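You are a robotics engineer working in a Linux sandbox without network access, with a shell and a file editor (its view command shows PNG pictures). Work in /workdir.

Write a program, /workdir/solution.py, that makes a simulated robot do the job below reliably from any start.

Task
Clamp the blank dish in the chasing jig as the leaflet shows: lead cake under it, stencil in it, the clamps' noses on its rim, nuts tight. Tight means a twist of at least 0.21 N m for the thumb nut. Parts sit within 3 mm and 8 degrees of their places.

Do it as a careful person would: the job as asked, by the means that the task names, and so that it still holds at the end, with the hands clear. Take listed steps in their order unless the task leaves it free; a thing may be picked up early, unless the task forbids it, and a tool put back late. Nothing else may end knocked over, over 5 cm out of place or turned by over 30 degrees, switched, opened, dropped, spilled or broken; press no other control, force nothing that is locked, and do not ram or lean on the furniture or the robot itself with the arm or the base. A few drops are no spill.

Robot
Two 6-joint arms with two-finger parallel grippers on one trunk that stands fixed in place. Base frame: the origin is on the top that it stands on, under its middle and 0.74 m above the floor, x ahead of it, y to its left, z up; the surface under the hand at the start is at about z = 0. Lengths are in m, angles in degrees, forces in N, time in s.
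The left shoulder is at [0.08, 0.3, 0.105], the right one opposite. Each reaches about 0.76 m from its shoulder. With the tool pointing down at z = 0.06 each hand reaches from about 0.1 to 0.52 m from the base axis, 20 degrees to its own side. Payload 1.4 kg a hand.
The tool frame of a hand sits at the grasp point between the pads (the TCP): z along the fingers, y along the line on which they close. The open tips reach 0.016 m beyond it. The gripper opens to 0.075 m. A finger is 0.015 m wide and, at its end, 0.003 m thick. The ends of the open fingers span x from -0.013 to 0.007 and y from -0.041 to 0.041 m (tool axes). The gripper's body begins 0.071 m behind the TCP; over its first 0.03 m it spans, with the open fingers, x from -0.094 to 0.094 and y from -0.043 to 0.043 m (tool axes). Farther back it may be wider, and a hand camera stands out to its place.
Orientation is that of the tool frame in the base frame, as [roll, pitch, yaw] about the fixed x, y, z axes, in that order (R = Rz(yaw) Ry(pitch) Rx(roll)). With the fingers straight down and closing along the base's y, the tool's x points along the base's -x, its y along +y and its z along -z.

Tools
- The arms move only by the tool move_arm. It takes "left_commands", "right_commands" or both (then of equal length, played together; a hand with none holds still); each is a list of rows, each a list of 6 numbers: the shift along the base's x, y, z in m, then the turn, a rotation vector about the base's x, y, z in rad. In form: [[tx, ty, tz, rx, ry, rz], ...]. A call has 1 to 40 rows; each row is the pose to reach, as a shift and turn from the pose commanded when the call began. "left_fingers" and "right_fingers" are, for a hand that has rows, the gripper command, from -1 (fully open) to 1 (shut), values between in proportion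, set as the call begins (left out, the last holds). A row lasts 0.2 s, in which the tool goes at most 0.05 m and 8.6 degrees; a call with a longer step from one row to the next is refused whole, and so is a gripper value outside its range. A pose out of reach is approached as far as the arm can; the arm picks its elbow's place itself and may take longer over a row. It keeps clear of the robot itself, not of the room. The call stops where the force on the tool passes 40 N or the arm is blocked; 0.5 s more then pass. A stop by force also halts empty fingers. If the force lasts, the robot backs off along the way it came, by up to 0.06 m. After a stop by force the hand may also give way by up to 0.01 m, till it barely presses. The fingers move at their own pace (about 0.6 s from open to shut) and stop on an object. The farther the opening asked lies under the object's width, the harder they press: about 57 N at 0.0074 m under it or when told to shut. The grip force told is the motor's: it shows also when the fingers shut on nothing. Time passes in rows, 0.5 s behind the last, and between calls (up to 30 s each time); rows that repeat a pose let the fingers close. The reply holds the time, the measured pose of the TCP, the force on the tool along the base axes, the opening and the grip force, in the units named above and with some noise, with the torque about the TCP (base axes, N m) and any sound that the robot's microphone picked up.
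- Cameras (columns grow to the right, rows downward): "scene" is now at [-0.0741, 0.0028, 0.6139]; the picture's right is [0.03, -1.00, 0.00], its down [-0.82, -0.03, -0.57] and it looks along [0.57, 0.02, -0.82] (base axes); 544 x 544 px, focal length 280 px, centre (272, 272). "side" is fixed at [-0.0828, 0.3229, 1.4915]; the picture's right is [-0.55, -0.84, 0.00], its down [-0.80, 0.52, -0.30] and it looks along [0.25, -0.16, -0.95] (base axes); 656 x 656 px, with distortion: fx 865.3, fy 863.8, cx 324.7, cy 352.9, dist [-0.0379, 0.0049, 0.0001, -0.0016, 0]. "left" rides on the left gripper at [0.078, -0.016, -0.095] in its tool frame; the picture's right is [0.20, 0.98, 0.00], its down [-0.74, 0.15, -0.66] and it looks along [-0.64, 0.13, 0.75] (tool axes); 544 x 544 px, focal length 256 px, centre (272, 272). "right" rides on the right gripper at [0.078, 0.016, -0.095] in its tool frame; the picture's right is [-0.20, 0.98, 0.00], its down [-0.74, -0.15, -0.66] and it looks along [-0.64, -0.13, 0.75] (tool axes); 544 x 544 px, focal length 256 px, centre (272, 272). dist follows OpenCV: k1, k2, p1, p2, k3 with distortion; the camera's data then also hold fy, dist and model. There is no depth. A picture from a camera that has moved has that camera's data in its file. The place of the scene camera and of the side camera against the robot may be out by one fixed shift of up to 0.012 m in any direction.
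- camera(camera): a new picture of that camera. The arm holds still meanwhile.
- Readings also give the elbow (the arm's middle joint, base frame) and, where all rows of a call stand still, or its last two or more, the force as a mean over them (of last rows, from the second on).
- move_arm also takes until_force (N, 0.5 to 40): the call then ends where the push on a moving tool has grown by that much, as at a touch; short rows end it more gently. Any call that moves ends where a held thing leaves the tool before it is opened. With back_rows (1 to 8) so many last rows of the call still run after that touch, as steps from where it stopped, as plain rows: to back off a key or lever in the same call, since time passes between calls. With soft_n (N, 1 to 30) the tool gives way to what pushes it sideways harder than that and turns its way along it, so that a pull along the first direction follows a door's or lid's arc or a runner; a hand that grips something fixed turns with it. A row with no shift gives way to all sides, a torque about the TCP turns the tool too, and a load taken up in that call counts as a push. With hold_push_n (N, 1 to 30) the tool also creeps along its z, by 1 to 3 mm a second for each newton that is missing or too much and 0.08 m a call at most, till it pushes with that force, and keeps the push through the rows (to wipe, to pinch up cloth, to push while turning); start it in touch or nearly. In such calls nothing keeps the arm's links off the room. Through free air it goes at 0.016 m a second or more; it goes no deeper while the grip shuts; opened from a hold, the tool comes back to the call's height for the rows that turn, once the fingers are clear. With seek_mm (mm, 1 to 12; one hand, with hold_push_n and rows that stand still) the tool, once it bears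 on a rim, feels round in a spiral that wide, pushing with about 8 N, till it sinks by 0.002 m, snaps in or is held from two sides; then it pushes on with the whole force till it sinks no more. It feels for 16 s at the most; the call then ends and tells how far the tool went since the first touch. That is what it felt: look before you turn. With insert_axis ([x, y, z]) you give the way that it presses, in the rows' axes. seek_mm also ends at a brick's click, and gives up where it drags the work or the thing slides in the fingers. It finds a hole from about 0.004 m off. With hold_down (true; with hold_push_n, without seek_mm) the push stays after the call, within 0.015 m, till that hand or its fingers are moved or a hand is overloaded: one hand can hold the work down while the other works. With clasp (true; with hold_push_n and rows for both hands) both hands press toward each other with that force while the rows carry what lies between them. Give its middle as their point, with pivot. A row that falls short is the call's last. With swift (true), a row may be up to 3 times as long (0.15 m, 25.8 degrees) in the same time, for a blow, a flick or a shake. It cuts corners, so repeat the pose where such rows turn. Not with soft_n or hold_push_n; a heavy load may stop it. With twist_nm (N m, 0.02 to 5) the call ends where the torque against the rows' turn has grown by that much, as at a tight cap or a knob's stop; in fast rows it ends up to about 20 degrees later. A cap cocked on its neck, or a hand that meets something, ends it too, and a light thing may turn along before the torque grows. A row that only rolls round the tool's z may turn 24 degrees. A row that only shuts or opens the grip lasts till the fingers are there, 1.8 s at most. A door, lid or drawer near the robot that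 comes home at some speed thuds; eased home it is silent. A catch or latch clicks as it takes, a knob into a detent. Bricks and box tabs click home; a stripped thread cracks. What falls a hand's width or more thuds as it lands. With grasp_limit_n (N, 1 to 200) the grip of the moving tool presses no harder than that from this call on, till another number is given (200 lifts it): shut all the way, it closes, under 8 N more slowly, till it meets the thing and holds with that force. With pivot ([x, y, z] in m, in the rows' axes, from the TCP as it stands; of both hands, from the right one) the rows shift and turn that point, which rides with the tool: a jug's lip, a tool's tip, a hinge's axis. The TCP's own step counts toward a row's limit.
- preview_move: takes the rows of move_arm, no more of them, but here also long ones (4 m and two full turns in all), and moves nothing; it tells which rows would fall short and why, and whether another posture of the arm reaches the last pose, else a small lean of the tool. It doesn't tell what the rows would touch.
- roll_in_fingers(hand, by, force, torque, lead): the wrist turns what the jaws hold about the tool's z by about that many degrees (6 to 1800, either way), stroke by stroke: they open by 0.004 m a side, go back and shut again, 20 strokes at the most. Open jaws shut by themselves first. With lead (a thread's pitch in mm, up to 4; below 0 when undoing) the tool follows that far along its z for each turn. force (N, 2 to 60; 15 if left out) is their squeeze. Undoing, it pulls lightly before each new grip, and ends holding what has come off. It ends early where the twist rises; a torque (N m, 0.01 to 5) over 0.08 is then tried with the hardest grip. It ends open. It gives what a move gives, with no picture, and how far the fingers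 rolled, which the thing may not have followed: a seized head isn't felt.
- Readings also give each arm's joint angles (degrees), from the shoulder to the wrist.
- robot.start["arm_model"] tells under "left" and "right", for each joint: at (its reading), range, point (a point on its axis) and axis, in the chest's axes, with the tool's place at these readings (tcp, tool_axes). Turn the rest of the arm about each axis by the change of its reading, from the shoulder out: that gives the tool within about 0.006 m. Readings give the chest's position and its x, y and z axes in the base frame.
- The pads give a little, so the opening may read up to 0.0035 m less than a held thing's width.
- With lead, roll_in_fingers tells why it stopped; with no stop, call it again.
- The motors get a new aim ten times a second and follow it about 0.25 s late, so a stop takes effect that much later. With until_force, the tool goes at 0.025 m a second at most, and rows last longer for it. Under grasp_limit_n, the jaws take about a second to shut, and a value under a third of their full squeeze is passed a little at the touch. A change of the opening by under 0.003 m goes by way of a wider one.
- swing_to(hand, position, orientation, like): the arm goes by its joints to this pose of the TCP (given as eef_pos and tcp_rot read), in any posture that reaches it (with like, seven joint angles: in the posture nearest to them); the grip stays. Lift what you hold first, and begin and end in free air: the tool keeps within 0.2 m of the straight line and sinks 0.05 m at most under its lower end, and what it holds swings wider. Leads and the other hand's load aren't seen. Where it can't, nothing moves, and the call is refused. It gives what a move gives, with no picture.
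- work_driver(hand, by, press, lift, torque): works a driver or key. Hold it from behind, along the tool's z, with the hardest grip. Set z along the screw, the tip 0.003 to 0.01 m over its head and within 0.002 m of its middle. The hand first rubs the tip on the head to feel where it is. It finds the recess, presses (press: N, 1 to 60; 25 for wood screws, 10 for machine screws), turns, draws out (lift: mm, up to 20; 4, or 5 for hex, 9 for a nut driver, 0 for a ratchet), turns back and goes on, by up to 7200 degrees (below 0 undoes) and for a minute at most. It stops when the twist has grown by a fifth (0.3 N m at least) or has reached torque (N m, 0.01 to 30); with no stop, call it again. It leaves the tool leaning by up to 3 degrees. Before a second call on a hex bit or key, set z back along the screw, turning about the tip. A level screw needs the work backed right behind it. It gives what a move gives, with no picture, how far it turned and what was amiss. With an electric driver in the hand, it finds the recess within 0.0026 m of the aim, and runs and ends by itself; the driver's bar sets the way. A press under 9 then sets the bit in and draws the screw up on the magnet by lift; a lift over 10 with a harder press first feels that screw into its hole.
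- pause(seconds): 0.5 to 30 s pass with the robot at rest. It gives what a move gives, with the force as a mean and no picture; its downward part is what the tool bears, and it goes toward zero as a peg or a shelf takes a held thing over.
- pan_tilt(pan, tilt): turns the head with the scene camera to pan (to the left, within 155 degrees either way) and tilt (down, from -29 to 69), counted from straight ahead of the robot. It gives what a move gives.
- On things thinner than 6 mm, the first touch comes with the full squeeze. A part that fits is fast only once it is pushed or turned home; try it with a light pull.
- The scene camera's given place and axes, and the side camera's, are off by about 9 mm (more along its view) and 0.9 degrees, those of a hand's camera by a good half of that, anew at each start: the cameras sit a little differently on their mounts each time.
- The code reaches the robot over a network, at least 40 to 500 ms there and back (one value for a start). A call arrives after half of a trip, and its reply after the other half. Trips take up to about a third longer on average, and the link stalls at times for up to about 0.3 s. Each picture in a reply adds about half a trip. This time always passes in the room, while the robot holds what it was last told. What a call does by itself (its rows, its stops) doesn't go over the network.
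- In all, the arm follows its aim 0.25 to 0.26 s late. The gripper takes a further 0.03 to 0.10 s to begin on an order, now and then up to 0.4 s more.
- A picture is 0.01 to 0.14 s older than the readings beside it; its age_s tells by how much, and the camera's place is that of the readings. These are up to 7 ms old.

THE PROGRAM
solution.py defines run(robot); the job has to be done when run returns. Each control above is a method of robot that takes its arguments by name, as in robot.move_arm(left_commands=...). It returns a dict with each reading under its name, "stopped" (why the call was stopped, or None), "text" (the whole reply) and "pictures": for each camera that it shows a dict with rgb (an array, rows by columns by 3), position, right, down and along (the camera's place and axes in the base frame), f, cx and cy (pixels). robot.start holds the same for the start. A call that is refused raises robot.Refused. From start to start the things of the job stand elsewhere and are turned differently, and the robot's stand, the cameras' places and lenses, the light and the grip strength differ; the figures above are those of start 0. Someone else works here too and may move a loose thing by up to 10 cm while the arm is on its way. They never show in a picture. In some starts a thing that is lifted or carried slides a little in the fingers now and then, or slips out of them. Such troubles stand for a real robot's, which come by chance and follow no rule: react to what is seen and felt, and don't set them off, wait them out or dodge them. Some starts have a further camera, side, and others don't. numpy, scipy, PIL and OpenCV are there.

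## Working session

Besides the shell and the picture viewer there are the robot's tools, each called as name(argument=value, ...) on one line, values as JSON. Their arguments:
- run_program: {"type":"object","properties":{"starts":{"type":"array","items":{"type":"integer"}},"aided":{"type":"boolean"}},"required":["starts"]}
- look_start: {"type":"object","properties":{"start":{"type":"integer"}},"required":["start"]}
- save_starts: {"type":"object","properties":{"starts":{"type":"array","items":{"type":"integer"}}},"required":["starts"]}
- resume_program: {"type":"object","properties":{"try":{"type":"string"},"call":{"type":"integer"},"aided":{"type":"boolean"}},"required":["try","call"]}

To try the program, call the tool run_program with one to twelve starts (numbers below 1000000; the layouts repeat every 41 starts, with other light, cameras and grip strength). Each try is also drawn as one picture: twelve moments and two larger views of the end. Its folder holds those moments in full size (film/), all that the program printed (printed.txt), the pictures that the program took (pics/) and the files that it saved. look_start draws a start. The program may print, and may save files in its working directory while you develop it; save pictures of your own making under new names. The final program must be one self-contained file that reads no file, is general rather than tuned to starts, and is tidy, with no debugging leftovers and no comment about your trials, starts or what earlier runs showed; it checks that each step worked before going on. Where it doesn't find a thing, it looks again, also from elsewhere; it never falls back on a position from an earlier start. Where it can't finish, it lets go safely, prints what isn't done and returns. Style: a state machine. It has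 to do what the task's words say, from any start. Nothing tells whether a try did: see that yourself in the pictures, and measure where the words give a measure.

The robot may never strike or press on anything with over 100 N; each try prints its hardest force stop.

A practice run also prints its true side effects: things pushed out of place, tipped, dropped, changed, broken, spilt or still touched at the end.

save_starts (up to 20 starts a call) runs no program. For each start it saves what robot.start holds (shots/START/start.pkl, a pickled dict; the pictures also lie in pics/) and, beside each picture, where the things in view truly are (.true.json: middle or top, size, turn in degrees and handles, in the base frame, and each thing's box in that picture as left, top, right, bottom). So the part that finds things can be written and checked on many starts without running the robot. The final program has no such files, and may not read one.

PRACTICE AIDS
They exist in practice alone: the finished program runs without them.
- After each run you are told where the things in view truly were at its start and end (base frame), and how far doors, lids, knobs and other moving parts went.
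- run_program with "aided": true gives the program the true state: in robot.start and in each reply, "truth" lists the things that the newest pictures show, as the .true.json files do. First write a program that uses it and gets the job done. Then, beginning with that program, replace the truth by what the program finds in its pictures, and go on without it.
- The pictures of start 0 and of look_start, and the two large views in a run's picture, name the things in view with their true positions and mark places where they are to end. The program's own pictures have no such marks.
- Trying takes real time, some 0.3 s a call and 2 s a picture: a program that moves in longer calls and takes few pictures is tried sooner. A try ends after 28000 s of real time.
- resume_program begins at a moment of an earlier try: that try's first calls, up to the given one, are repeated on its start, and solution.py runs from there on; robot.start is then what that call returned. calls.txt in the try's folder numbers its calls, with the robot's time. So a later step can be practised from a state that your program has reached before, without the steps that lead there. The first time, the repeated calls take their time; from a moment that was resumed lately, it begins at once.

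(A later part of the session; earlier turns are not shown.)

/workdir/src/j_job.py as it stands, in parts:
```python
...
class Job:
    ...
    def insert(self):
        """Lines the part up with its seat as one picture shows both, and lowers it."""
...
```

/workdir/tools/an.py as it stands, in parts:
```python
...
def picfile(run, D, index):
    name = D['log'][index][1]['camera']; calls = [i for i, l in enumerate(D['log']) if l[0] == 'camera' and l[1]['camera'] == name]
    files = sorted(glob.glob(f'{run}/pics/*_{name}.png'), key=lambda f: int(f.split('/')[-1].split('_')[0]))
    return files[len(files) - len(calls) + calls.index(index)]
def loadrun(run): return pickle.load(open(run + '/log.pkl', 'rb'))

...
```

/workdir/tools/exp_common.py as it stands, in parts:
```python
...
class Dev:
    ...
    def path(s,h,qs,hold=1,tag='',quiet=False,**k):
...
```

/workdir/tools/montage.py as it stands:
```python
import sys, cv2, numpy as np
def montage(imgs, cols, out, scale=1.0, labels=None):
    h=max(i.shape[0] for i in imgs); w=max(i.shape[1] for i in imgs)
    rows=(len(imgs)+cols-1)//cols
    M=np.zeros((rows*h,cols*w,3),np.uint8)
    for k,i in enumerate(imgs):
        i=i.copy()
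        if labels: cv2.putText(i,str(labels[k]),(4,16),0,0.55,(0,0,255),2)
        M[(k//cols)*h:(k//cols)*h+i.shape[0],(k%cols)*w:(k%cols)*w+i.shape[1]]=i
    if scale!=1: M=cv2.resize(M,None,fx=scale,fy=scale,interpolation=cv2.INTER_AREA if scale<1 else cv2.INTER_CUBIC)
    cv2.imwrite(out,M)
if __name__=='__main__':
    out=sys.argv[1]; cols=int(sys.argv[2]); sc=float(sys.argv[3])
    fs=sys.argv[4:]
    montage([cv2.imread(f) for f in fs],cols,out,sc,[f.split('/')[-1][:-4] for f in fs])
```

run_program(starts=[1,2,3,4,5,6,7,8,9,10,11,12], aided=true)

```text
start 1: the program ran to its end; ended at 472 s after 208 calls; force stops 0; side effects: scale stencil is still touched; picture: runs/019_start1/film.png
truly, at the start (base frame, m): lead cake middle [0.361, 0.411, 0.007], turned -130.0 degrees; blank dish middle [0.52, 0.483, 0.016], turned 76.0 degrees; scale stencil middle [0.694, 0.172, 0.018], turned -16.0 degrees; strap clamp middle [0.314, -0.081, 0.006], turned -94.0 degrees; strap clamp middle [0.014, -0.168, 0.006], turned 142.0 degrees; strap clamp middle [0.198, 0.027, 0.006], turned -146.0 degrees; thumb nut middle [0.219, -0.127, 0.008], turned 13.0 degrees; thumb nut middle [0.402, 0.008, 0.008], turned 87.0 degrees; thumb nut middle [0.134, -0.023, 0.008], turned 51.0 degrees; jig leaflet middle [0.506, -0.112, 0.133], turned -131.0 degrees
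truly, at the end (base frame, m): lead cake middle [0.33, 0.138, 0.023], turned -176.0 degrees; blank dish middle [0.331, 0.137, 0.041], turned 70.0 degrees; scale stencil middle [0.335, 0.135, 0.127], turned -32.0 degrees; strap clamp middle [0.314, -0.081, 0.006], turned -94.0 degrees; strap clamp middle [0.014, -0.168, 0.006], turned 142.0 degrees; strap clamp middle [0.198, 0.027, 0.006], turned -146.0 degrees; thumb nut middle [0.219, -0.127, 0.008], turned 13.0 degrees; thumb nut middle [0.402, 0.008, 0.008], turned 87.0 degrees; thumb nut middle [0.134, -0.023, 0.008], turned 51.0 degrees; jig leaflet middle [0.506, -0.112, 0.133], turned -131.0 degrees
insert: the stencil does not come to stand over its seat
insert: the stencil does not come to stand over its seat
insert: the stencil does not come to stand over its seat
carry: there is no place to put the stencil down
carry: there is no place to put the stencil down
carry: there is no place to put the stencil down
carry: there is no place to put the stencil down
carry: there is no place to put the stencil down
carry: there is no place to put the stencil down
carry: there is no place to put the stencil down
carry: there is no place to put the stencil down
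carry: there is no place to put the stencil down
carry: there is no place to put the stencil down
carry: there is no place to put the stencil down
carry: there is no place to put the stencil down
carry: there is no place to put the stencil down
carry: there is no place to put the stencil down
carry: there is no place to put the stencil down
carry: there is no place to put the stencil down
carry: there is no place to put the stencil down
carry: there is no place to put the stencil down
carry: there is no place to put the stencil down
carry: there is no place to put the stencil down
carry: there is no place to put the stencil down
carry: there is no place to put the stencil down
carry: there is no place to put the stencil down
carry: there is no place to put the stencil down
carry: there is no place to put the stencil down
carry: there is no place to put the stencil down
carry: there is no place to put the stencil down
carry: there is no place to put the stencil down
carry: there is no place to put the stencil down
carry: there is no place to put the stencil down
carry: there is no place to put the stencil down
carry: there is no place to put the stencil down
carry: there is no place to put the stencil down
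carry: there is no place to put the stencil down
carry: there is no place to put the stencil down
carry: there is no place to put the stencil down
carry: there is no place to put the stencil down
carry: there is no place to put the stencil down
carry: there is no place to put the stencil down
carry: there is no place to put the stencil down
carry: there is no place to put the stencil down
carry: there is no place to put the stencil down
carry: there is no place to put the stencil down
Not done: a stencil is not in its place; a clamp is not in its place; a clamp is not in its place; a clamp is not in its place; a nut is not in its place; a nut is not in its place; a nut is not in its place.

start 2: the program ran to its end; ended at 365 s after 92 calls; force stops 0; side effects: none; picture: runs/019_start2/film.png
truly, at the start (base frame, m): lead cake middle [0.385, -0.011, 0.007], turned -161.0 degrees; blank dish middle [0.204, -0.071, 0.016], turned -102.0 degrees; scale stencil middle [0.372, 0.148, 0.018], turned -83.0 degrees; strap clamp middle [0.192, -0.39, 0.006], turned -143.0 degrees; strap clamp middle [0.214, -0.494, 0.006], turned 158.0 degrees; strap clamp middle [0.336, -0.597, 0.006], turned -48.0 degrees; thumb nut middle [0.064, -0.484, 0.008], turned 169.0 degrees; thumb nut middle [0.437, -0.695, 0.008], turned 86.0 degrees; thumb nut middle [0.102, -0.625, 0.008], turned -2.0 degrees
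truly, at the end (base frame, m): lead cake middle [0.385, -0.011, 0.007], turned -161.0 degrees; blank dish middle [0.204, -0.071, 0.016], turned -102.0 degrees; scale stencil middle [0.372, 0.148, 0.018], turned -83.0 degrees; strap clamp middle [0.192, -0.39, 0.006], turned -143.0 degrees; strap clamp middle [0.214, -0.494, 0.006], turned 158.0 degrees; strap clamp middle [0.336, -0.597, 0.006], turned -48.0 degrees; thumb nut middle [0.064, -0.484, 0.008], turned 169.0 degrees; thumb nut middle [0.437, -0.695, 0.008], turned 86.0 degrees; thumb nut middle [0.102, -0.625, 0.008], turned -2.0 degrees
No cake was found that can be picked up.
Not done: a cake is not in its place; a dish is not in its place; a stencil is not in its place; a clamp is not in its place; a clamp is not in its place; a clamp is not in its place; a nut is not in its place; a nut is not in its place; a nut is not in its place.

start 3: the program ran to its end; ended at 552 s after 188 calls; force stops 0; side effects: none; picture: runs/019_start3/film.png
truly, at the start (base frame, m): lead cake middle [0.363, 0.231, 0.007], turned -157.0 degrees; blank dish middle [0.177, 0.169, 0.016], turned 179.0 degrees; scale stencil middle [0.223, 0.335, 0.018], turned 2.0 degrees; strap clamp middle [0.408, -0.199, 0.006], turned 155.0 degrees; strap clamp middle [0.12, -0.209, 0.006], turned -163.0 degrees; strap clamp middle [0.263, -0.124, 0.006], turned 116.0 degrees; thumb nut middle [0.517, -0.443, 0.008], turned 67.0 degrees; thumb nut middle [0.475, -0.357, 0.008], turned -158.0 degrees; thumb nut middle [0.378, -0.334, 0.008], turned -63.0 degrees; jig leaflet middle [0.616, 0.118, 0.133], turned -74.0 degrees
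truly, at the end (base frame, m): lead cake middle [0.335, 0.03, 0.023], turned 142.0 degrees; blank dish middle [0.336, 0.03, 0.041], turned 148.0 degrees; scale stencil middle [0.335, 0.03, 0.052], turned -13.0 degrees; strap clamp middle [0.408, -0.199, 0.006], turned 155.0 degrees; strap clamp middle [0.12, -0.209, 0.006], turned -163.0 degrees; strap clamp middle [0.263, -0.124, 0.006], turned 116.0 degrees; thumb nut middle [0.517, -0.443, 0.008], turned 67.0 degrees; thumb nut middle [0.475, -0.357, 0.008], turned -158.0 degrees; thumb nut middle [0.378, -0.334, 0.008], turned -63.0 degrees
inspect: the stencil does not sit in its place
No stencil was found that can be picked up.
Not done: a stencil is not in its place; a clamp is not in its place; a clamp is not in its place; a clamp is not in its place; a nut is not in its place; a nut is not in its place; a nut is not in its place.

start 4: the program ran to its end; ended at 2219 s after 825 calls; force stops 0; side effects: none; picture: runs/019_start4/film.png
truly, at the start (base frame, m): lead cake middle [0.177, 0.463, 0.007], turned 116.0 degrees; blank dish middle [0.344, 0.363, 0.016], turned -162.0 degrees; scale stencil middle [0.487, 0.588, 0.018], turned -128.0 degrees; strap clamp middle [0.289, -0.193, 0.006], turned 37.0 degrees; strap clamp middle [0.301, -0.293, 0.006], turned -129.0 degrees; strap clamp middle [0.234, -0.315, 0.006], turned -81.0 degrees; thumb nut middle [0.278, -0.095, 0.008], turned 73.0 degrees; thumb nut middle [0.336, -0.084, 0.008], turned -121.0 degrees; thumb nut middle [0.438, -0.119, 0.008], turned -89.0 degrees; jig leaflet middle [0.591, 0.211, 0.133], turned -99.0 degrees
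truly, at the end (base frame, m): lead cake middle [0.335, 0.131, 0.023], turned 30.0 degrees; blank dish middle [0.334, 0.131, 0.04], turned 166.0 degrees; scale stencil middle [0.337, 0.131, 0.052], turned 170.0 degrees; strap clamp middle [0.29, 0.053, 0.062], turned -120.0 degrees; strap clamp middle [0.291, 0.206, 0.062], turned 120.0 degrees; strap clamp middle [0.424, 0.13, 0.062], turned -1.0 degrees; thumb nut middle [0.423, 0.13, 0.076], turned 47.0 degrees; thumb nut middle [0.291, 0.206, 0.076], turned -157.0 degrees; thumb nut middle [0.291, 0.054, 0.076], turned -77.0 degrees
grasp: the clamp is not where it was
grasp: the clamp is not held as it was
The clamp has slipped out.
The dish is clamped in the jig.

start 5: the program ran to its end; ended at 2939 s after 996 calls; force stops 0; side effects: none; picture: runs/019_start5/film.png
truly, at the start (base frame, m): lead cake middle [0.617, 0.564, 0.007], turned 31.0 degrees; blank dish middle [0.38, 0.464, 0.016], turned -91.0 degrees; scale stencil middle [0.699, 0.452, 0.018], turned 143.0 degrees; strap clamp middle [0.189, 0.121, 0.006], turned -33.0 degrees; strap clamp middle [0.027, 0.135, 0.006], turned -7.0 degrees; strap clamp middle [0.268, 0.094, 0.006], turned -180.0 degrees; thumb nut middle [0.177, -0.035, 0.008], turned -170.0 degrees; thumb nut middle [0.205, 0.043, 0.008], turned 90.0 degrees; thumb nut middle [0.137, 0.195, 0.008], turned -34.0 degrees; jig leaflet middle [0.627, 0.09, 0.133], turned -133.0 degrees
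truly, at the end (base frame, m): lead cake middle [0.4, 0.208, 0.023], turned 2.0 degrees; blank dish middle [0.401, 0.208, 0.04], turned -118.0 degrees; scale stencil middle [0.403, 0.208, 0.052], turned 113.0 degrees; strap clamp middle [0.422, 0.295, 0.062], turned 74.0 degrees; strap clamp middle [0.313, 0.185, 0.062], turned -165.0 degrees; strap clamp middle [0.462, 0.146, 0.062], turned -44.0 degrees; thumb nut middle [0.315, 0.186, 0.076], turned -122.0 degrees; thumb nut middle [0.462, 0.146, 0.076], turned 90.0 degrees; thumb nut middle [0.422, 0.294, 0.076], turned -67.0 degrees; green star die middle [-0.47, -0.548, 0.025], turned -133.0 degrees; blue ring die middle [-0.467, -0.636, 0.025], turned 139.0 degrees; white line die middle [-0.513, -0.59, 0.025], turned -38.0 degrees
approach: the left arm stopped: out of reach
approach: the left arm stopped: out of reach
approach: the left arm stopped: out of reach
approach: the left arm stopped: out of reach
approach: the left arm stopped: out of reach
approach: the left arm stopped: out of reach
approach: the left arm stopped: out of reach
approach: the left arm stopped: out of reach
approach: the left arm stopped: out of reach
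approach: the left arm stopped: out of reach
approach: the left arm stopped: out of reach
approach: the left arm stopped: out of reach
approach: the left arm stopped: out of reach
approach: the left arm stopped: out of reach
approach: the left arm stopped: out of reach
approach: the left arm stopped: out of reach
approach: the left arm stopped: out of reach
approach: the left arm stopped: out of reach
approach: the left arm stopped: out of reach
approach: the left arm stopped: out of reach
approach: the left arm stopped: out of reach
The dish is clamped in the jig.

start 6: the program did not end by itself; ended at 30837 s after 18272 calls; force stops 0; side effects: jig nut is still touched; picture: runs/019_start6/film.png
truly, at the start (base frame, m): lead cake middle [0.641, 0.454, 0.007], turned 24.0 degrees; blank dish middle [0.301, 0.418, 0.016], turned 4.0 degrees; scale stencil middle [0.561, 0.343, 0.018], turned 60.0 degrees; strap clamp middle [0.068, -0.092, 0.006], turned -170.0 degrees; strap clamp middle [0.229, 0.003, 0.006], turned -169.0 degrees; strap clamp middle [0.145, 0.033, 0.006], turned 139.0 degrees; thumb nut middle [0.411, -0.01, 0.008], turned 98.0 degrees; thumb nut middle [0.186, -0.111, 0.008], turned -136.0 degrees; thumb nut middle [0.275, -0.039, 0.008], turned -71.0 degrees; jig leaflet middle [0.541, -0.099, 0.133], turned -131.0 degrees
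truly, at the end (base frame, m): lead cake middle [0.329, 0.138, 0.023], turned -22.0 degrees; blank dish middle [0.329, 0.139, 0.04], turned -41.0 degrees; scale stencil middle [0.329, 0.138, 0.052], turned 29.0 degrees; strap clamp middle [0.244, 0.115, 0.062], turned -165.0 degrees; strap clamp middle [0.351, 0.223, 0.062], turned 75.0 degrees; strap clamp middle [0.392, 0.075, 0.062], turned -46.0 degrees; thumb nut middle [0.411, -0.01, 0.008], turned 98.0 degrees; thumb nut middle [0.17, -0.117, 0.06], turned -142.0 degrees; thumb nut middle [0.275, -0.039, 0.008], turned -71.0 degrees; jig leaflet middle [0.541, -0.099, 0.133], turned -131.0 degrees
grasp: the clamp is not where it was
grasp: the clamp is not where it was

start 7: the program ran to its end; ended at 471 s after 183 calls; force stops 0; side effects: none; picture: runs/019_start7/film.png
truly, at the start (base frame, m): lead cake middle [0.435, 0.574, 0.007], turned -108.0 degrees; blank dish middle [0.177, 0.487, 0.016], turned -29.0 degrees; scale stencil middle [0.283, 0.806, 0.018], turned -72.0 degrees; strap clamp middle [0.301, -0.027, 0.006], turned 127.0 degrees; strap clamp middle [0.39, -0.106, 0.006], turned 56.0 degrees; strap clamp middle [0.398, 0.153, 0.006], turned 63.0 degrees; thumb nut middle [0.137, 0.059, 0.008], turned 11.0 degrees; thumb nut middle [0.166, 0.279, 0.008], turned 176.0 degrees; thumb nut middle [0.18, 0.208, 0.008], turned -179.0 degrees; jig leaflet middle [0.615, 0.291, 0.133], turned -102.0 degrees
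truly, at the end (base frame, m): lead cake middle [0.335, 0.33, 0.023], turned -136.0 degrees; blank dish middle [0.335, 0.331, 0.041], turned -91.0 degrees; scale stencil middle [0.283, 0.806, 0.018], turned -72.0 degrees; strap clamp middle [0.301, -0.027, 0.006], turned 127.0 degrees; strap clamp middle [0.39, -0.106, 0.006], turned 56.0 degrees; strap clamp middle [0.398, 0.153, 0.006], turned 63.0 degrees; thumb nut middle [0.137, 0.059, 0.008], turned 11.0 degrees; thumb nut middle [0.166, 0.279, 0.008], turned 176.0 degrees; thumb nut middle [0.18, 0.208, 0.008], turned -179.0 degrees
grasp: the dish is not where it was
No stencil was found that can be picked up.
Not done: a stencil is not in its place; a clamp is not in its place; a clamp is not in its place; a clamp is not in its place; a nut is not in its place; a nut is not in its place; a nut is not in its place.

start 8: the program ran to its end; ended at 593 s after 224 calls; force stops 0; side effects: strap clamp is still touched; picture: runs/019_start8/film.png
truly, at the start (base frame, m): lead cake middle [0.312, 0.344, 0.007], turned 160.0 degrees; blank dish middle [0.184, 0.134, 0.016], turned -37.0 degrees; scale stencil middle [0.382, 0.204, 0.018], turned -137.0 degrees; strap clamp middle [0.323, -0.441, 0.006], turned -1.0 degrees; strap clamp middle [0.241, -0.251, 0.006], turned 28.0 degrees; strap clamp middle [0.352, -0.376, 0.006], turned 67.0 degrees; thumb nut middle [0.388, -0.257, 0.008], turned 32.0 degrees; thumb nut middle [0.467, -0.197, 0.008], turned -110.0 degrees; thumb nut middle [0.408, -0.448, 0.008], turned 5.0 degrees; jig leaflet middle [0.629, -0.065, 0.133], turned -83.0 degrees
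truly, at the end (base frame, m): lead cake middle [0.335, -0.07, 0.023], turned 100.0 degrees; blank dish middle [0.337, -0.07, 0.041], turned -100.0 degrees; scale stencil middle [0.335, -0.071, 0.052], turned -152.0 degrees; strap clamp middle [0.29, 0.007, 0.062], turned 120.0 degrees; strap clamp middle [0.242, -0.25, 0.153], turned 27.0 degrees; strap clamp middle [0.424, -0.07, 0.062], turned -1.0 degrees; thumb nut middle [0.388, -0.257, 0.008], turned 32.0 degrees; thumb nut middle [0.467, -0.197, 0.008], turned -110.0 degrees; thumb nut middle [0.408, -0.448, 0.008], turned 5.0 degrees; jig leaflet middle [0.629, -0.065, 0.133], turned -83.0 degrees
inspect: the clamp does not sit in its place
carry: there is no place to put the clamp down
carry: there is no place to put the clamp down
carry: there is no place to put the clamp down
carry: there is no place to put the clamp down
carry: there is no place to put the clamp down
carry: there is no place to put the clamp down
carry: there is no place to put the clamp down
carry: there is no place to put the clamp down
carry: there is no place to put the clamp down
carry: there is no place to put the clamp down
carry: there is no place to put the clamp down
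carry: there is no place to put the clamp down
carry: there is no place to put the clamp down
carry: there is no place to put the clamp down
carry: there is no place to put the clamp down
carry: there is no place to put the clamp down
carry: there is no place to put the clamp down
carry: there is no place to put the clamp down
carry: there is no place to put the clamp down
carry: there is no place to put the clamp down
carry: there is no place to put the clamp down
carry: there is no place to put the clamp down
carry: there is no place to put the clamp down
carry: there is no place to put the clamp down
carry: there is no place to put the clamp down
carry: there is no place to put the clamp down
carry: there is no place to put the clamp down
carry: there is no place to put the clamp down
carry: there is no place to put the clamp down
carry: there is no place to put the clamp down
carry: there is no place to put the clamp down
carry: there is no place to put the clamp down
carry: there is no place to put the clamp down
carry: there is no place to put the clamp down
carry: there is no place to put the clamp down
carry: there is no place to put the clamp down
carry: there is no place to put the clamp down
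carry: there is no place to put the clamp down
carry: there is no place to put the clamp down
carry: there is no place to put the clamp down
carry: there is no place to put the clamp down
carry: there is no place to put the clamp down
carry: there is no place to put the clamp down
carry: there is no place to put the clamp down
carry: there is no place to put the clamp down
Not done: a clamp is not in its place; a nut is not in its place; a nut is not in its place; a nut is not in its place.

start 9: the program ran to its end; ended at 2246 s after 784 calls; force stops 0; side effects: none; picture: runs/019_start9/film.png
truly, at the start (base frame, m): lead cake middle [0.178, 0.209, 0.007], turned -63.0 degrees; blank dish middle [0.308, 0.198, 0.016], turned 88.0 degrees; scale stencil middle [0.514, 0.371, 0.018], turned 11.0 degrees; strap clamp middle [0.444, -0.29, 0.006], turned -123.0 degrees; strap clamp middle [0.302, -0.246, 0.006], turned -140.0 degrees; thumb nut middle [0.215, -0.163, 0.008], turned 93.0 degrees; thumb nut middle [0.229, -0.34, 0.008], turned 112.0 degrees; thumb nut middle [0.136, -0.125, 0.008], turned -51.0 degrees; jig leaflet middle [0.628, -0.157, 0.133], turned -91.0 degrees
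truly, at the end (base frame, m): lead cake middle [0.334, -0.07, 0.023], turned -123.0 degrees; blank dish middle [0.334, -0.071, 0.04], turned -3.0 degrees; scale stencil middle [0.336, -0.07, 0.052], turned -49.0 degrees; strap clamp middle [0.425, -0.07, 0.062], turned 0.0 degrees; strap clamp middle [0.291, -0.147, 0.062], turned -121.0 degrees; strap clamp middle [0.291, 0.006, 0.062], turned 120.0 degrees; thumb nut middle [0.291, -0.146, 0.076], turned 98.0 degrees; thumb nut middle [0.423, -0.07, 0.076], turned 142.0 degrees; thumb nut middle [0.291, 0.006, 0.076], turned -33.0 degrees
The dish is clamped in the jig.

start 10: the program ran to its end; ended at 1935 s after 755 calls; force stops 0; side effects: none; picture: runs/019_start10/film.png
truly, at the start (base frame, m): lead cake middle [0.115, 0.694, 0.007], turned -100.0 degrees; blank dish middle [-0.021, 0.489, 0.016], turned -102.0 degrees; scale stencil middle [0.338, 0.598, 0.018], turned -170.0 degrees; strap clamp middle [0.32, 0.049, 0.006], turned 2.0 degrees; strap clamp middle [0.07, -0.096, 0.006], turned -89.0 degrees; strap clamp middle [0.174, 0.183, 0.006], turned -32.0 degrees; thumb nut middle [0.193, -0.033, 0.008], turned -120.0 degrees; thumb nut middle [0.271, 0.162, 0.008], turned -3.0 degrees; thumb nut middle [0.385, 0.231, 0.008], turned -6.0 degrees; jig leaflet middle [0.551, 0.351, 0.133], turned -90.0 degrees
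truly, at the end (base frame, m): lead cake middle [0.234, 0.33, 0.023], turned -175.0 degrees; blank dish middle [0.234, 0.332, 0.04], turned 165.0 degrees; scale stencil middle [0.235, 0.33, 0.052], turned 131.0 degrees; strap clamp middle [0.324, 0.33, 0.062], turned 0.0 degrees; strap clamp middle [0.192, 0.253, 0.062], turned -121.0 degrees; strap clamp middle [0.191, 0.406, 0.062], turned 119.0 degrees; thumb nut middle [0.191, 0.254, 0.076], turned -118.0 degrees; thumb nut middle [0.323, 0.33, 0.076], turned 27.0 degrees; thumb nut middle [0.191, 0.406, 0.076], turned 11.0 degrees
inspect: the clamp does not sit in its place
The dish is clamped in the jig.

start 11: the program ran to its end; ended at 347 s after 87 calls; force stops 0; side effects: none; picture: runs/019_start11/film.png
truly, at the start (base frame, m): lead cake middle [0.187, 0.193, 0.007], turned 100.0 degrees; blank dish middle [0.191, 0.041, 0.016], turned 34.0 degrees; scale stencil middle [0.488, 0.235, 0.018], turned -154.0 degrees; strap clamp middle [0.184, -0.562, 0.006], turned -75.0 degrees; strap clamp middle [0.399, -0.395, 0.006], turned -78.0 degrees; strap clamp middle [0.411, -0.466, 0.006], turned -179.0 degrees; thumb nut middle [0.126, -0.223, 0.008], turned -75.0 degrees; thumb nut middle [0.151, -0.398, 0.008], turned -163.0 degrees; thumb nut middle [0.349, -0.415, 0.008], turned 113.0 degrees; jig leaflet middle [0.65, -0.123, 0.133], turned -93.0 degrees
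truly, at the end (base frame, m): lead cake middle [0.187, 0.193, 0.007], turned 100.0 degrees; blank dish middle [0.191, 0.041, 0.016], turned 34.0 degrees; scale stencil middle [0.488, 0.235, 0.018], turned -154.0 degrees; strap clamp middle [0.184, -0.562, 0.006], turned -75.0 degrees; strap clamp middle [0.399, -0.395, 0.006], turned -78.0 degrees; strap clamp middle [0.411, -0.466, 0.006], turned -179.0 degrees; thumb nut middle [0.126, -0.223, 0.008], turned -75.0 degrees; thumb nut middle [0.151, -0.398, 0.008], turned -163.0 degrees; thumb nut middle [0.349, -0.415, 0.008], turned 113.0 degrees
No cake was found that can be picked up.
Not done: a cake is not in its place; a dish is not in its place; a stencil is not in its place; a clamp is not in its place; a clamp is not in its place; a clamp is not in its place; a nut is not in its place; a nut is not in its place; a nut is not in its place.

start 12: the program ran to its end; ended at 547 s after 190 calls; force stops 0; side effects: none; picture: runs/019_start12/film.png
truly, at the start (base frame, m): lead cake middle [0.084, 0.494, 0.007], turned 171.0 degrees; blank dish middle [0.339, 0.575, 0.016], turned -2.0 degrees; scale stencil middle [0.183, 0.73, 0.018], turned -88.0 degrees; strap clamp middle [0.218, 0.162, 0.006], turned 102.0 degrees; strap clamp middle [0.448, 0.129, 0.006], turned -92.0 degrees; strap clamp middle [0.295, 0.025, 0.006], turned -47.0 degrees; thumb nut middle [0.314, -0.067, 0.008], turned -8.0 degrees; thumb nut middle [0.341, 0.151, 0.008], turned 11.0 degrees; thumb nut middle [0.15, 0.114, 0.008], turned 159.0 degrees; jig leaflet middle [0.573, 0.45, 0.133], turned -83.0 degrees
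truly, at the end (base frame, m): lead cake middle [0.334, 0.33, 0.023], turned 64.0 degrees; blank dish middle [0.334, 0.329, 0.041], turned -85.0 degrees; scale stencil middle [0.183, 0.73, 0.018], turned -88.0 degrees; strap clamp middle [0.218, 0.162, 0.006], turned 102.0 degrees; strap clamp middle [0.448, 0.129, 0.006], turned -92.0 degrees; strap clamp middle [0.295, 0.025, 0.006], turned -47.0 degrees; thumb nut middle [0.314, -0.067, 0.008], turned -8.0 degrees; thumb nut middle [0.341, 0.151, 0.008], turned 11.0 degrees; thumb nut middle [0.15, 0.114, 0.008], turned 159.0 degrees
grasp: the left arm stopped: stopped in row 15 (left hand): the held thing left the tool; the commanded pose is now the measured one
The dish has slipped out.
No stencil was found that can be picked up.
Not done: a stencil is not in its place; a clamp is not in its place; a clamp is not in its place; a clamp is not in its place; a nut is not in its place; a nut is not in its place; a nut is not in its place.
```

```bash
cd /workdir; for k in 1 2 3 4 5 6 7 8 9 10 11 12; do echo -n "$k: "; stat -c '%y' runs/019_start$k/solution.py runs/019_start$k/printed.txt runs/019_start$k/notes.txt 2>/dev/null | cut -c12-19 | tr '\n' ' '; ls runs/019_start$k/pics | wc -l; done; df -h . | tail -1; nproc
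```

```text
1: 21:49:24 22:04:43 22:04:43 96
2: 21:49:24 22:00:42 22:00:42 80
3: 21:49:23 22:04:18 22:04:18 136
4: 21:49:35 22:25:24 22:25:24 246
5: 21:49:47 22:40:54 22:40:54 262
6: 21:49:34 21:58:59 9810
7: 21:49:32 22:01:49 22:01:49 118
8: 21:49:34 22:05:36 22:05:36 128
9: 21:49:44 22:24:56 22:24:56 218
10: 21:49:45 22:21:31 22:21:31 232
11: 21:49:23 21:59:54 21:59:54 72
12: 21:49:45 22:05:14 22:05:14 128
/dev/vda        252G  4.4G   77G   6% /
2
```

```bash
cd /workdir && echo "--- 1"; grep -n "" runs/019_start1/notes.txt | cut -c1-200 | sed -n '/plan stencil/,$p' | head -50; echo "--- 2"; cut -c1-260 runs/019_start2/notes.txt | sed -n '12,24p'; echo "--- 11"; cut -c1-260 runs/019_start11/notes.txt | sed -n '12,24p'; echo "--- 6"; sed -n '400,440p' runs/019_start6/calls.txt | cut -c1-150; tail -12 runs/019_start6/calls.txt | cut -c1-150
```

```text
--- 1
74:103 t280 plan stencil left [686.8 172.6  34. ] [180.  48. 165.] 12.3 0.0205 False
75:105 t286 locate 105 [699.6 176.9   2.9] [0. 0. 0.] off [5.6 4.9 2.9] yaw -0 tilt 0
76:105 t286 grasp
77:107 t292 locate [699.9 176.9   3. ] [0. 0. 0.] off [5.9 4.9 3. ] yaw -0 tilt 0
78:111 t300 shut [ 0.4 -0.8  0.9  0.1 -0.  -0. ] 0.0208
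79:113 t304 hold 113 [0.1 0.2 0.2] [-0.1  0.5  0.1] 0.7 109 off [5.  3.9 4. ] yaw -0 tilt 2
80:113 t304 carry
81:114 t310 insert
82:115 t310 hold 115 [ 0.  -0.   0.1] [-0.1  0.1  0.1] 0.77 109 off [ 6.8 -1.6  2.8] yaw -0 tilt 0
83:115 t310 jig 115 [1.6 0.3 2.3] [0.3 0.1 0.7] 0.57 155
84:115 t310 miss [  2.2  -2.8 -44.3]
85:118 t316 hold 118 [ 1.4 -0.3 -1.7] [-0.7 -1.  -0.5] 0.56 108 off [ 6.6 -2.6  2.6] yaw -0 tilt 2
86:118 t316 jig 118 [ 3.4 -0.2  1.8] [-0.4  0.5  0.6] 0.56 228
87:118 t316 miss [ 3.  -2.  -1.6]
88:125 t327 hold 125 [ -5.1  -3.5 -14.1] [0.8 0.6 1.1] 0.55 111 off [-0.7 -1.7 16.6] yaw -0 tilt 0
89:125 t327 jig 125 [3.5 0.4 1.8] [-0.2  0.5  0.8] 0.61 213
90:125 t327 miss [  8.4  -1.  -13.8]
91:141 t354 hold 141 [-1.6  0.6 -1.3] [ 0.2  9.2 -0.7] 0.77 107 off [ 1.1  0.6 19. ] yaw -0 tilt 3
92:141 t354 jig 141 [3.4 2.  1.5] [-0.3  0.4  0.8] 0.58 199
93:141 t354 miss [  3.8   0.2 -10.6]
94:>> insert: the stencil does not come to stand over its seat
95:141 t354 recover
96:142 t358 carry
97:143 t359 insert
98:144 t359 hold 144 [ 8.1  2.5 15.3] [ 0.2 -5.   1.3] 0.69 108 off [ 5.6 -1.3  2.3] yaw 0 tilt 5
99:144 t359 jig 144 [1.9 1.6 2.2] [-0.3  0.6  0.1] 0.57 127
100:144 t359 miss [ -9.9   1.2 -28.1]
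101:151 t373 hold 151 [ -5.1  -1.9 -14.1] [-0.8  1.4 -0.6] 0.64 114 off [-2.2  0.  14.9] yaw -0 tilt 0
102:151 t373 jig 151 [3.6 1.1 1.6] [-0.2  0.2  0.2] 0.6 214
103:151 t373 miss [  8.6  -4.2 -13.3]
104:167 t396 hold 167 [10.7 -0.1 -4.2] [-0.8  1.2  1.4] 0.29 113 off [-8.   5.3  6.8] yaw -0 tilt 9
105:167 t396 jig 167 [4.5 3.1 0.3] [0.1 1.  1.2] 0.54 138
106:167 t396 miss [ 0.6  3.  -7.9]
107:182 t424 hold 182 [12.7  0.5  1.3] [-0.3  6.5  0.5] 0.66 115 off [-4.2  5.1  2.5] yaw -0 tilt 11
108:182 t424 jig 182 [3.7 4.5 0.1] [0.2 1.1 1.4] 0.56 135
109:182 t424 miss [ 5.2 -1.4  1.5]
110:>> insert: the stencil does not come to stand over its seat
111:182 t424 recover
112:183 t429 carry
113:184 t431 insert
114:185 t431 hold 185 [-3.1  1.1 12.3] [-0.2  5.4 -0.8] 0.66 106 off [ 4.5 -0.2  1.4] yaw -0 tilt 7
115:185 t431 jig 185 [ 0.1 -1.1  2.4] [ 0.2  0.1 -0.3] 0.57 144
116:185 t431 miss [-10.   -1.8 -38. ]
117:187 t434 hold 187 [-6.3 -2.  -9.2] [ 0.3  0.7 -0.8] 0.37 104 off [-1.9 -1.4 10. ] yaw -0 tilt 1
118:187 t434 jig 187 [4.1 0.4 1.8] [ 0.2 -0.5 -0.8] 0.65 151
119:187 t434 miss [ 3.5 -3.2 -1.6]
120:191 t441 hold 191 [-4.3 -2.4 -9. ] [-0.2  4.   0.1] 0.31 104 off [-1.7  0.1  7.8] yaw -0 tilt 1
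121:191 t441 jig 191 [4.1 1.7 1.4] [ 0.3 -0.3 -0.8] 0.59 147
122:191 t441 miss [ 0.8  1.  -1.7]
123:206 t464 hold 206 [-2.6  0.2  1.5] [-0.6 -4.7  0.1] 0.63 110 off [ 8.9 -5.   1.1] yaw -0 tilt 1
--- 2
22 t92 view 22 [-47.  23.  85.  38.  32.  53.] [ 336.5 -270.8    0.8] [-0.7 -0.1 -0.6] 0.7 565
22 t92 left [ 0.03  0.86  0.23  0.5  -0.18  3.12] [ 2.95 -1.53  1.14] [-1.1 -2.2  4.7] [ 0.2  0.  -0.3] 0.9492473602294922
22 t92 jig [ 336.2 -270.2    0. ] [ 0.   0.  -0.5] ['[ 0.6 -0.3 -0. ] [-0.1 -0.1  0.1]', '[ 0.6  0.  -0. ] [-0.2 -0.1 -0.1]', '[-0.5  0.1  0.2] [ 0.6  0.2 -0.2]', '[-1.1  0.3 -0.2] [0.4 0.3 0.1]', '[ 1.2  0.4 -0.2] [0.  0.1 0.3]', '[-0.4 -0.5 -1.3] [-0.4  0.4 
22 t92 survey
36 t136 ca(384,-1 q1.00) cl(199,-940 q0.82) cl(211,-492 q0.94) cl(191,-388 q0.95) cl(331,-597 q0.95) di(199,-58 q0.91) nu(61,-481 q1.00) nu(97,-622 q1.00) nu(429,-693 q0.86) st(372,159 q1.00)
36 t136 choose
36 t136 approach
36 t136 plan cake right [381.3  -3.2  20.7] [-180.   10. -135.] 3.2 0.055 False
38 t150 not located 38
38 t150 choose
38 t150 search
51 t193 ca(383,-1 q1.00) cl(743,132 q0.62) cl(191,-389 q0.92) cl(211,-492 q0.93) cl(331,-597 q0.94) di(199,-58 q0.97) nu(61,-481 q1.00) nu(97,-622 q0.99) nu(430,-693 q0.81) st(372,159 q1.00)
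51 t193 ca(383,-1 q1.00) cl(743,132 q0.62) cl(191,-389 q0.92) cl(211,-492 q0.93) cl(331,-597 q0.94) di(199,-58 q0.97) nu(61,-481 q1.00) nu(97,-622 q0.99) nu(430,-693 q0.81) st(372,159 q1.00)
--- 11
22 t94 view 22 [-77.  35.  62.  68. -22.  88.] [ 337.5 -169.     0.5] [ 0.3  0.4 -0.1] 0.79 454
22 t94 left [ 0.2   0.45 -0.06 -5.06 -3.43 -5.23] [-21.61  -3.02   2.5 ] [2.3 6.6 4.9] [-0.1  0.2  0.2] 0.9700527191162109
22 t94 jig [ 336.9 -170.3    0. ] [ 0.   0.  -0.4] ['[1.  0.2 0.2] [0.4 0.  0.3]', '[ 0.4  0.3 -0.2] [ 0.3 -0.3 -0. ]', '[-0.3 -0.3  0.4] [ 0.2  0.3 -0.1]', '[-2.7  0.  -0.4] [ 0.1  0.4 -0.1]', '[-0.2 -0.9 -0.3] [-0.1 -0.1 -0.2]', '[ 0.2 -1.   0.3] [-0.1  0.3 
22 t94 survey
36 t141 ca(188,167 q1.00) cl(415,-454 q0.96) cl(404,-384 q0.98) cl(480,-220 q0.68) cl(68,184 q0.67) di(189,14 q0.94) nu(354,-404 q1.00) nu(133,-211 q0.96) st(487,207 q0.98)
36 t141 choose
36 t141 approach
36 t141 plan cake right [187.1 163.4  20.7] [-180.   10. -105.] 3.8 0.055 False
39 t158 not located 39
39 t158 choose
39 t158 search
53 t209 ca(188,167 q1.00) cl(209,195 q0.63) cl(477,-234 q0.64) cl(404,-384 q0.95) cl(415,-454 q0.95) cl(188,-548 q0.83) cl(68,184 q0.68) di(189,14 q0.93) nu(354,-404 q1.00) nu(133,-211 q1.00) st(487,206 q1.00)
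53 t209 ca(188,167 q1.00) cl(209,195 q0.63) cl(477,-234 q0.64) cl(404,-384 q0.95) cl(415,-454 q0.95) cl(188,-548 q0.83) cl(68,184 q0.68) di(189,14 q0.93) nu(354,-404 q1.00) nu(133,-211 q1.00) st(487,206 q1.00)
--- 6
400 841.7 s camera
401 843.7 s move_arm
402 843.9 s camera
403 847.2 s move_arm
404 849.1 s move_arm
405 850.1 s move_arm
406 851.8 s move_arm
407 854.2 s move_arm
408 856.1 s move_arm
409 856.2 s camera
410 858.4 s move_arm
411 858.5 s camera
412 862.5 s move_arm
413 862.6 s camera
414 864.8 s move_arm
415 866.5 s move_arm
416 869.9 s move_arm
417 870.1 s camera
418 871.9 s move_arm
419 872.0 s camera
420 875.2 s move_arm
421 877.0 s move_arm
422 878.1 s move_arm
423 879.7 s move_arm
424 882.4 s move_arm
425 884.2 s move_arm
426 884.4 s camera
427 886.4 s move_arm
428 886.6 s camera
429 890.7 s move_arm
430 890.8 s camera
431 893.2 s move_arm
432 894.7 s move_arm
433 897.3 s move_arm
434 899.4 s move_arm
435 901.4 s move_arm
436 903.1 s move_arm
437 906.5 s move_arm
438 906.7 s camera
439 908.5 s move_arm
440 908.6 s camera
18261 30819.4 s move_arm
18262 30821.5 s move_arm
18263 30821.6 s camera
18264 30823.6 s move_arm
18265 30823.8 s camera
18266 30827.3 s move_arm
18267 30827.4 s camera
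18268 30829.4 s move_arm
18269 30831.5 s move_arm
18270 30833.1 s move_arm
18271 30836.5 s move_arm
18272 30836.7 s camera
```

```bash
cd /workdir && sed -n '403,426p' runs/018_start0/calls.txt | cut -c1-150; cat tools/an.py
```

```text
403 896.1 s move_arm
404 896.5 s camera
405 898.9 s move_arm
406 901.8 s move_arm
407 903.7 s move_arm
408 905.7 s move_arm
409 907.4 s move_arm
410 908.9 s move_arm
411 911.6 s move_arm
412 913.1 s move_arm
413 914.8 s move_arm
414 916.8 s move_arm
415 918.8 s move_arm
416 927.7 s move_arm
417 934.9 s move_arm
418 936.1 s move_arm
419 938.0 s move_arm
420 946.9 s move_arm
421 954.5 s move_arm
422 956.0 s move_arm
423 958.0 s move_arm
424 967.1 s move_arm
425 974.3 s move_arm
426 975.6 s move_arm
import sys, glob, pickle, types
def load_src(pattern='src/[a-z]_*.py'):
    m = types.ModuleType('S'); src = ''.join(open(f).read() for f in sorted(glob.glob('/workdir/' + pattern)))
    exec(compile('VERBOSE=False\nVIEWS=[]\n' + src, 'S', 'exec'), m.__dict__); return m
S = load_src(); globals().update({k: v for k, v in S.__dict__.items() if not k.startswith('__')})
np.set_printoptions(precision=2, suppress=True, linewidth=220)
def rpose(r, h): return frame(r[h + '_eef_pos'], Rotation.from_euler('xyz', r[h + '_tcp_rot'], degrees=True).as_matrix())
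def jac(h, q):
    T = forward(h, q); J = np.zeros((6, 6))
    for i in range(6):
        U = forward(h, q + 1e-6 * np.eye(6)[i]); J[:3, i] = (U - T)[:3, 3] / 1e-6; J[3:, i] = turn_of(U[:3, :3] @ T[:3, :3].T) / 1e-6
    return J
def moves(log, h):
    aim = rpose(log[0][2], h); q = inverse(h, aim); out = []
    for i, (c, a, r, p) in enumerate(log):
        if c == 'swing_to' and a['hand'] == h: aim = frame(a['position'], Rotation.from_euler('xyz', a['orientation'], degrees=True).as_matrix())
        elif c == 'move_arm' and h + '_commands' in a:
            x = np.array(a[h + '_commands'][-1]); aim = frame(aim[:3, 3] + x[:3], Rotation.from_rotvec(x[3:]).as_matrix() @ aim[:3, :3])
        else: continue
        q1 = inverse(h, rpose(r, h))
        out.append(dict(i=i, aim=inverse(h, aim), q=q1, dq=q1 - q, tau=jac(h, q1).T @ np.r_[r[h + '_contact_force'], r[h + '_torque']], r=r, a=a)); q = q1
    return out
from montage import montage
def getview(run, D, index):
    v = [v for v in D['views'] if v['index'] == index][0]
    pic = dict(D['log'][index][3][v['name']]); pic['rgb'] = cv2.imread(picfile(run, D, index))[..., ::-1].copy()
    view = View(pic, v['pose']); view.blocked[385:] = True; view.tool = v['pose'] @ inv(v['mount']); view.joints = v['joints']; view.name = v['name']
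    view.screens = fingers_shape(v['width']).moved(view.tool).solids; view.truth = D['log'][index][2].get('truth'); view.width = v['width']; view.index = index
    return view
def draw(view, items=(), z=2, roi=None):
    im = cv2.resize(np.ascontiguousarray(view.rgb[..., ::-1]), None, fx=z, fy=z, interpolation=cv2.INTER_CUBIC)
    for shape, pose, col in items:
        for u, v in view.edges(shape, pose)[1]: cv2.circle(im, (int(((u + 0.5) * z - 0.5) * 16), int(((v + 0.5) * z - 0.5) * 16)), 14, col, -1, cv2.LINE_AA, 4)
    if roi is not None:
        u, v, s = map(int, roi); im = np.pad(im, ((s * z, s * z), (s * z, s * z), (0, 0)))[max(v, 0) * z:(max(v, 0) + 2 * s) * z, max(u, 0) * z:(max(u, 0) + 2 * s) * z]
    return np.ascontiguousarray(im)

def picfile(run, D, index):
    name = D['log'][index][1]['camera']; calls = [i for i, l in enumerate(D['log']) if l[0] == 'camera' and l[1]['camera'] == name]
    files = sorted(glob.glob(f'{run}/pics/*_{name}.png'), key=lambda f: int(f.split('/')[-1].split('_')[0]))
    return files[len(files) - len(calls) + calls.index(index)]
def loadrun(run): return pickle.load(open(run + '/log.pkl', 'rb'))

NAMES={'lead cake':'cake','blank dish':'dish','scale stencil':'stencil','strap clamp':'clamp','thumb nut':'nut'}
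class FakeArm(Arm):
    def __init__(s,name,r=None):
        s.name=name; s.errors=np.zeros(9); s.mount=MOUNTS[name]; s.barred=[]; s.q=np.r_[70*DEG*SIDES[name],TUCKED] if r is None else inverse(name, rpose(r,name))
    joints=property(lambda s:s.q)
def readings_at(D, index):
    return next(l[2] for l in D['log'][index::-1] if 'left_eef_pos' in l[2])
def world_at(D, index, st=None):
    st = st or [s for s in D['states'] if s['n']<=index][-1]
    arms=[FakeArm(n, readings_at(D,index)) for n in SIDES]
    for a in arms: a.errors = st['arms'][a.name]['errors']
    w=World(arms); w.jig, w.leaflet = st['jig'], st['leaflet']
    return w, st
def sceneview(run, D, index, error=np.eye(4)):
    pic = dict(D['log'][index][3]['scene']); pic['rgb'] = cv2.imread(picfile(run, D, index))[..., ::-1].copy()
    v = View(pic); v.pose = error @ v.pose; v.index = index
    return v
def true_parts(D, index=None):
    out=[]
    for l in (D['log'] if index is None else D['log'][index:index+1]):
        for t in l[2].get('truth', []):
            if t['name'] in NAMES and not any(k==NAMES[t['name']] and np.linalg.norm(p[:2,3]-t['centre'][:2])<0.01 for k,p in out):
                out.append((NAMES[t['name']], flat(*t['centre'][:2], (t['yaw']+180)*DEG)))
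    return out
```

```bash
cd /workdir && export OMP_NUM_THREADS=1 OPENBLAS_NUM_THREADS=1 && cat tools/montage.py && cat > tools/sv.py <<'E'
import sys; sys.path.insert(0,'/workdir/tools')
from an import *
ims=[]
for a in sys.argv[1:]:
    run,idx=a.split(':'); run='/workdir/runs/'+run; D=loadrun(run)
    for i in idx.split(','):
        im=cv2.imread(picfile(run,D,int(i))); cv2.putText(im,run.split('/')[-1]+':'+i,(5,530),0,0.6,(0,255,0),2); ims.append(im)
n=3 if len(ims)>4 else 2
while len(ims)%n: ims.append(np.zeros_like(ims[0]))
cv2.imwrite('/workdir/v/m.png',np.vstack([np.hstack(ims[i:i+n]) for i in range(0,len(ims),n)]))
E
grep -n "not located" runs/019_start*/notes.txt | cut -c1-80; python3 tools/sv.py 019_start2:38 019_start11:39 019_start1:118,125 018_start0:155
```

```text
import sys, cv2, numpy as np
def montage(imgs, cols, out, scale=1.0, labels=None):
    h=max(i.shape[0] for i in imgs); w=max(i.shape[1] for i in imgs)
    rows=(len(imgs)+cols-1)//cols
    M=np.zeros((rows*h,cols*w,3),np.uint8)
    for k,i in enumerate(imgs):
        i=i.copy()
        if labels: cv2.putText(i,str(labels[k]),(4,16),0,0.55,(0,0,255),2)
        M[(k//cols)*h:(k//cols)*h+i.shape[0],(k%cols)*w:(k%cols)*w+i.shape[1]]=i
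    if scale!=1: M=cv2.resize(M,None,fx=scale,fy=scale,interpolation=cv2.INTER_AREA if scale<1 else cv2.INTER_CUBIC)
    cv2.imwrite(out,M)
if __name__=='__main__':
    out=sys.argv[1]; cols=int(sys.argv[2]); sc=float(sys.argv[3])
    fs=sys.argv[4:]
    montage([cv2.imread(f) for f in fs],cols,out,sc,[f.split('/')[-1][:-4] for f in fs])
runs/019_start1/notes.txt:44:64 t210 not located 64
runs/019_start11/notes.txt:20:39 t158 not located 39
runs/019_start11/notes.txt:28:56 t226 not located 56
runs/019_start12/notes.txt:45:68 t199 not located 68
runs/019_start12/notes.txt:104:161 t442 not located 161
runs/019_start2/notes.txt:20:38 t150 not located 38
runs/019_start2/notes.txt:28:53 t206 not located 53
runs/019_start2/notes.txt:47:67 t265 not located 67
runs/019_start2/notes.txt:54:73 t304 not located 73
runs/019_start2/notes.txt:64:77 t316 not located 77
runs/019_start3/notes.txt:20:38 t149 not located 38
runs/019_start3/notes.txt:30:55 t210 not located 55
runs/019_start3/notes.txt:117:143 t396 not located 143
runs/019_start5/notes.txt:71:100 t285 not located 100
runs/019_start7/notes.txt:98:154 t372 not located 154
runs/019_start9/notes.txt:214:276 t638 not located 276
```

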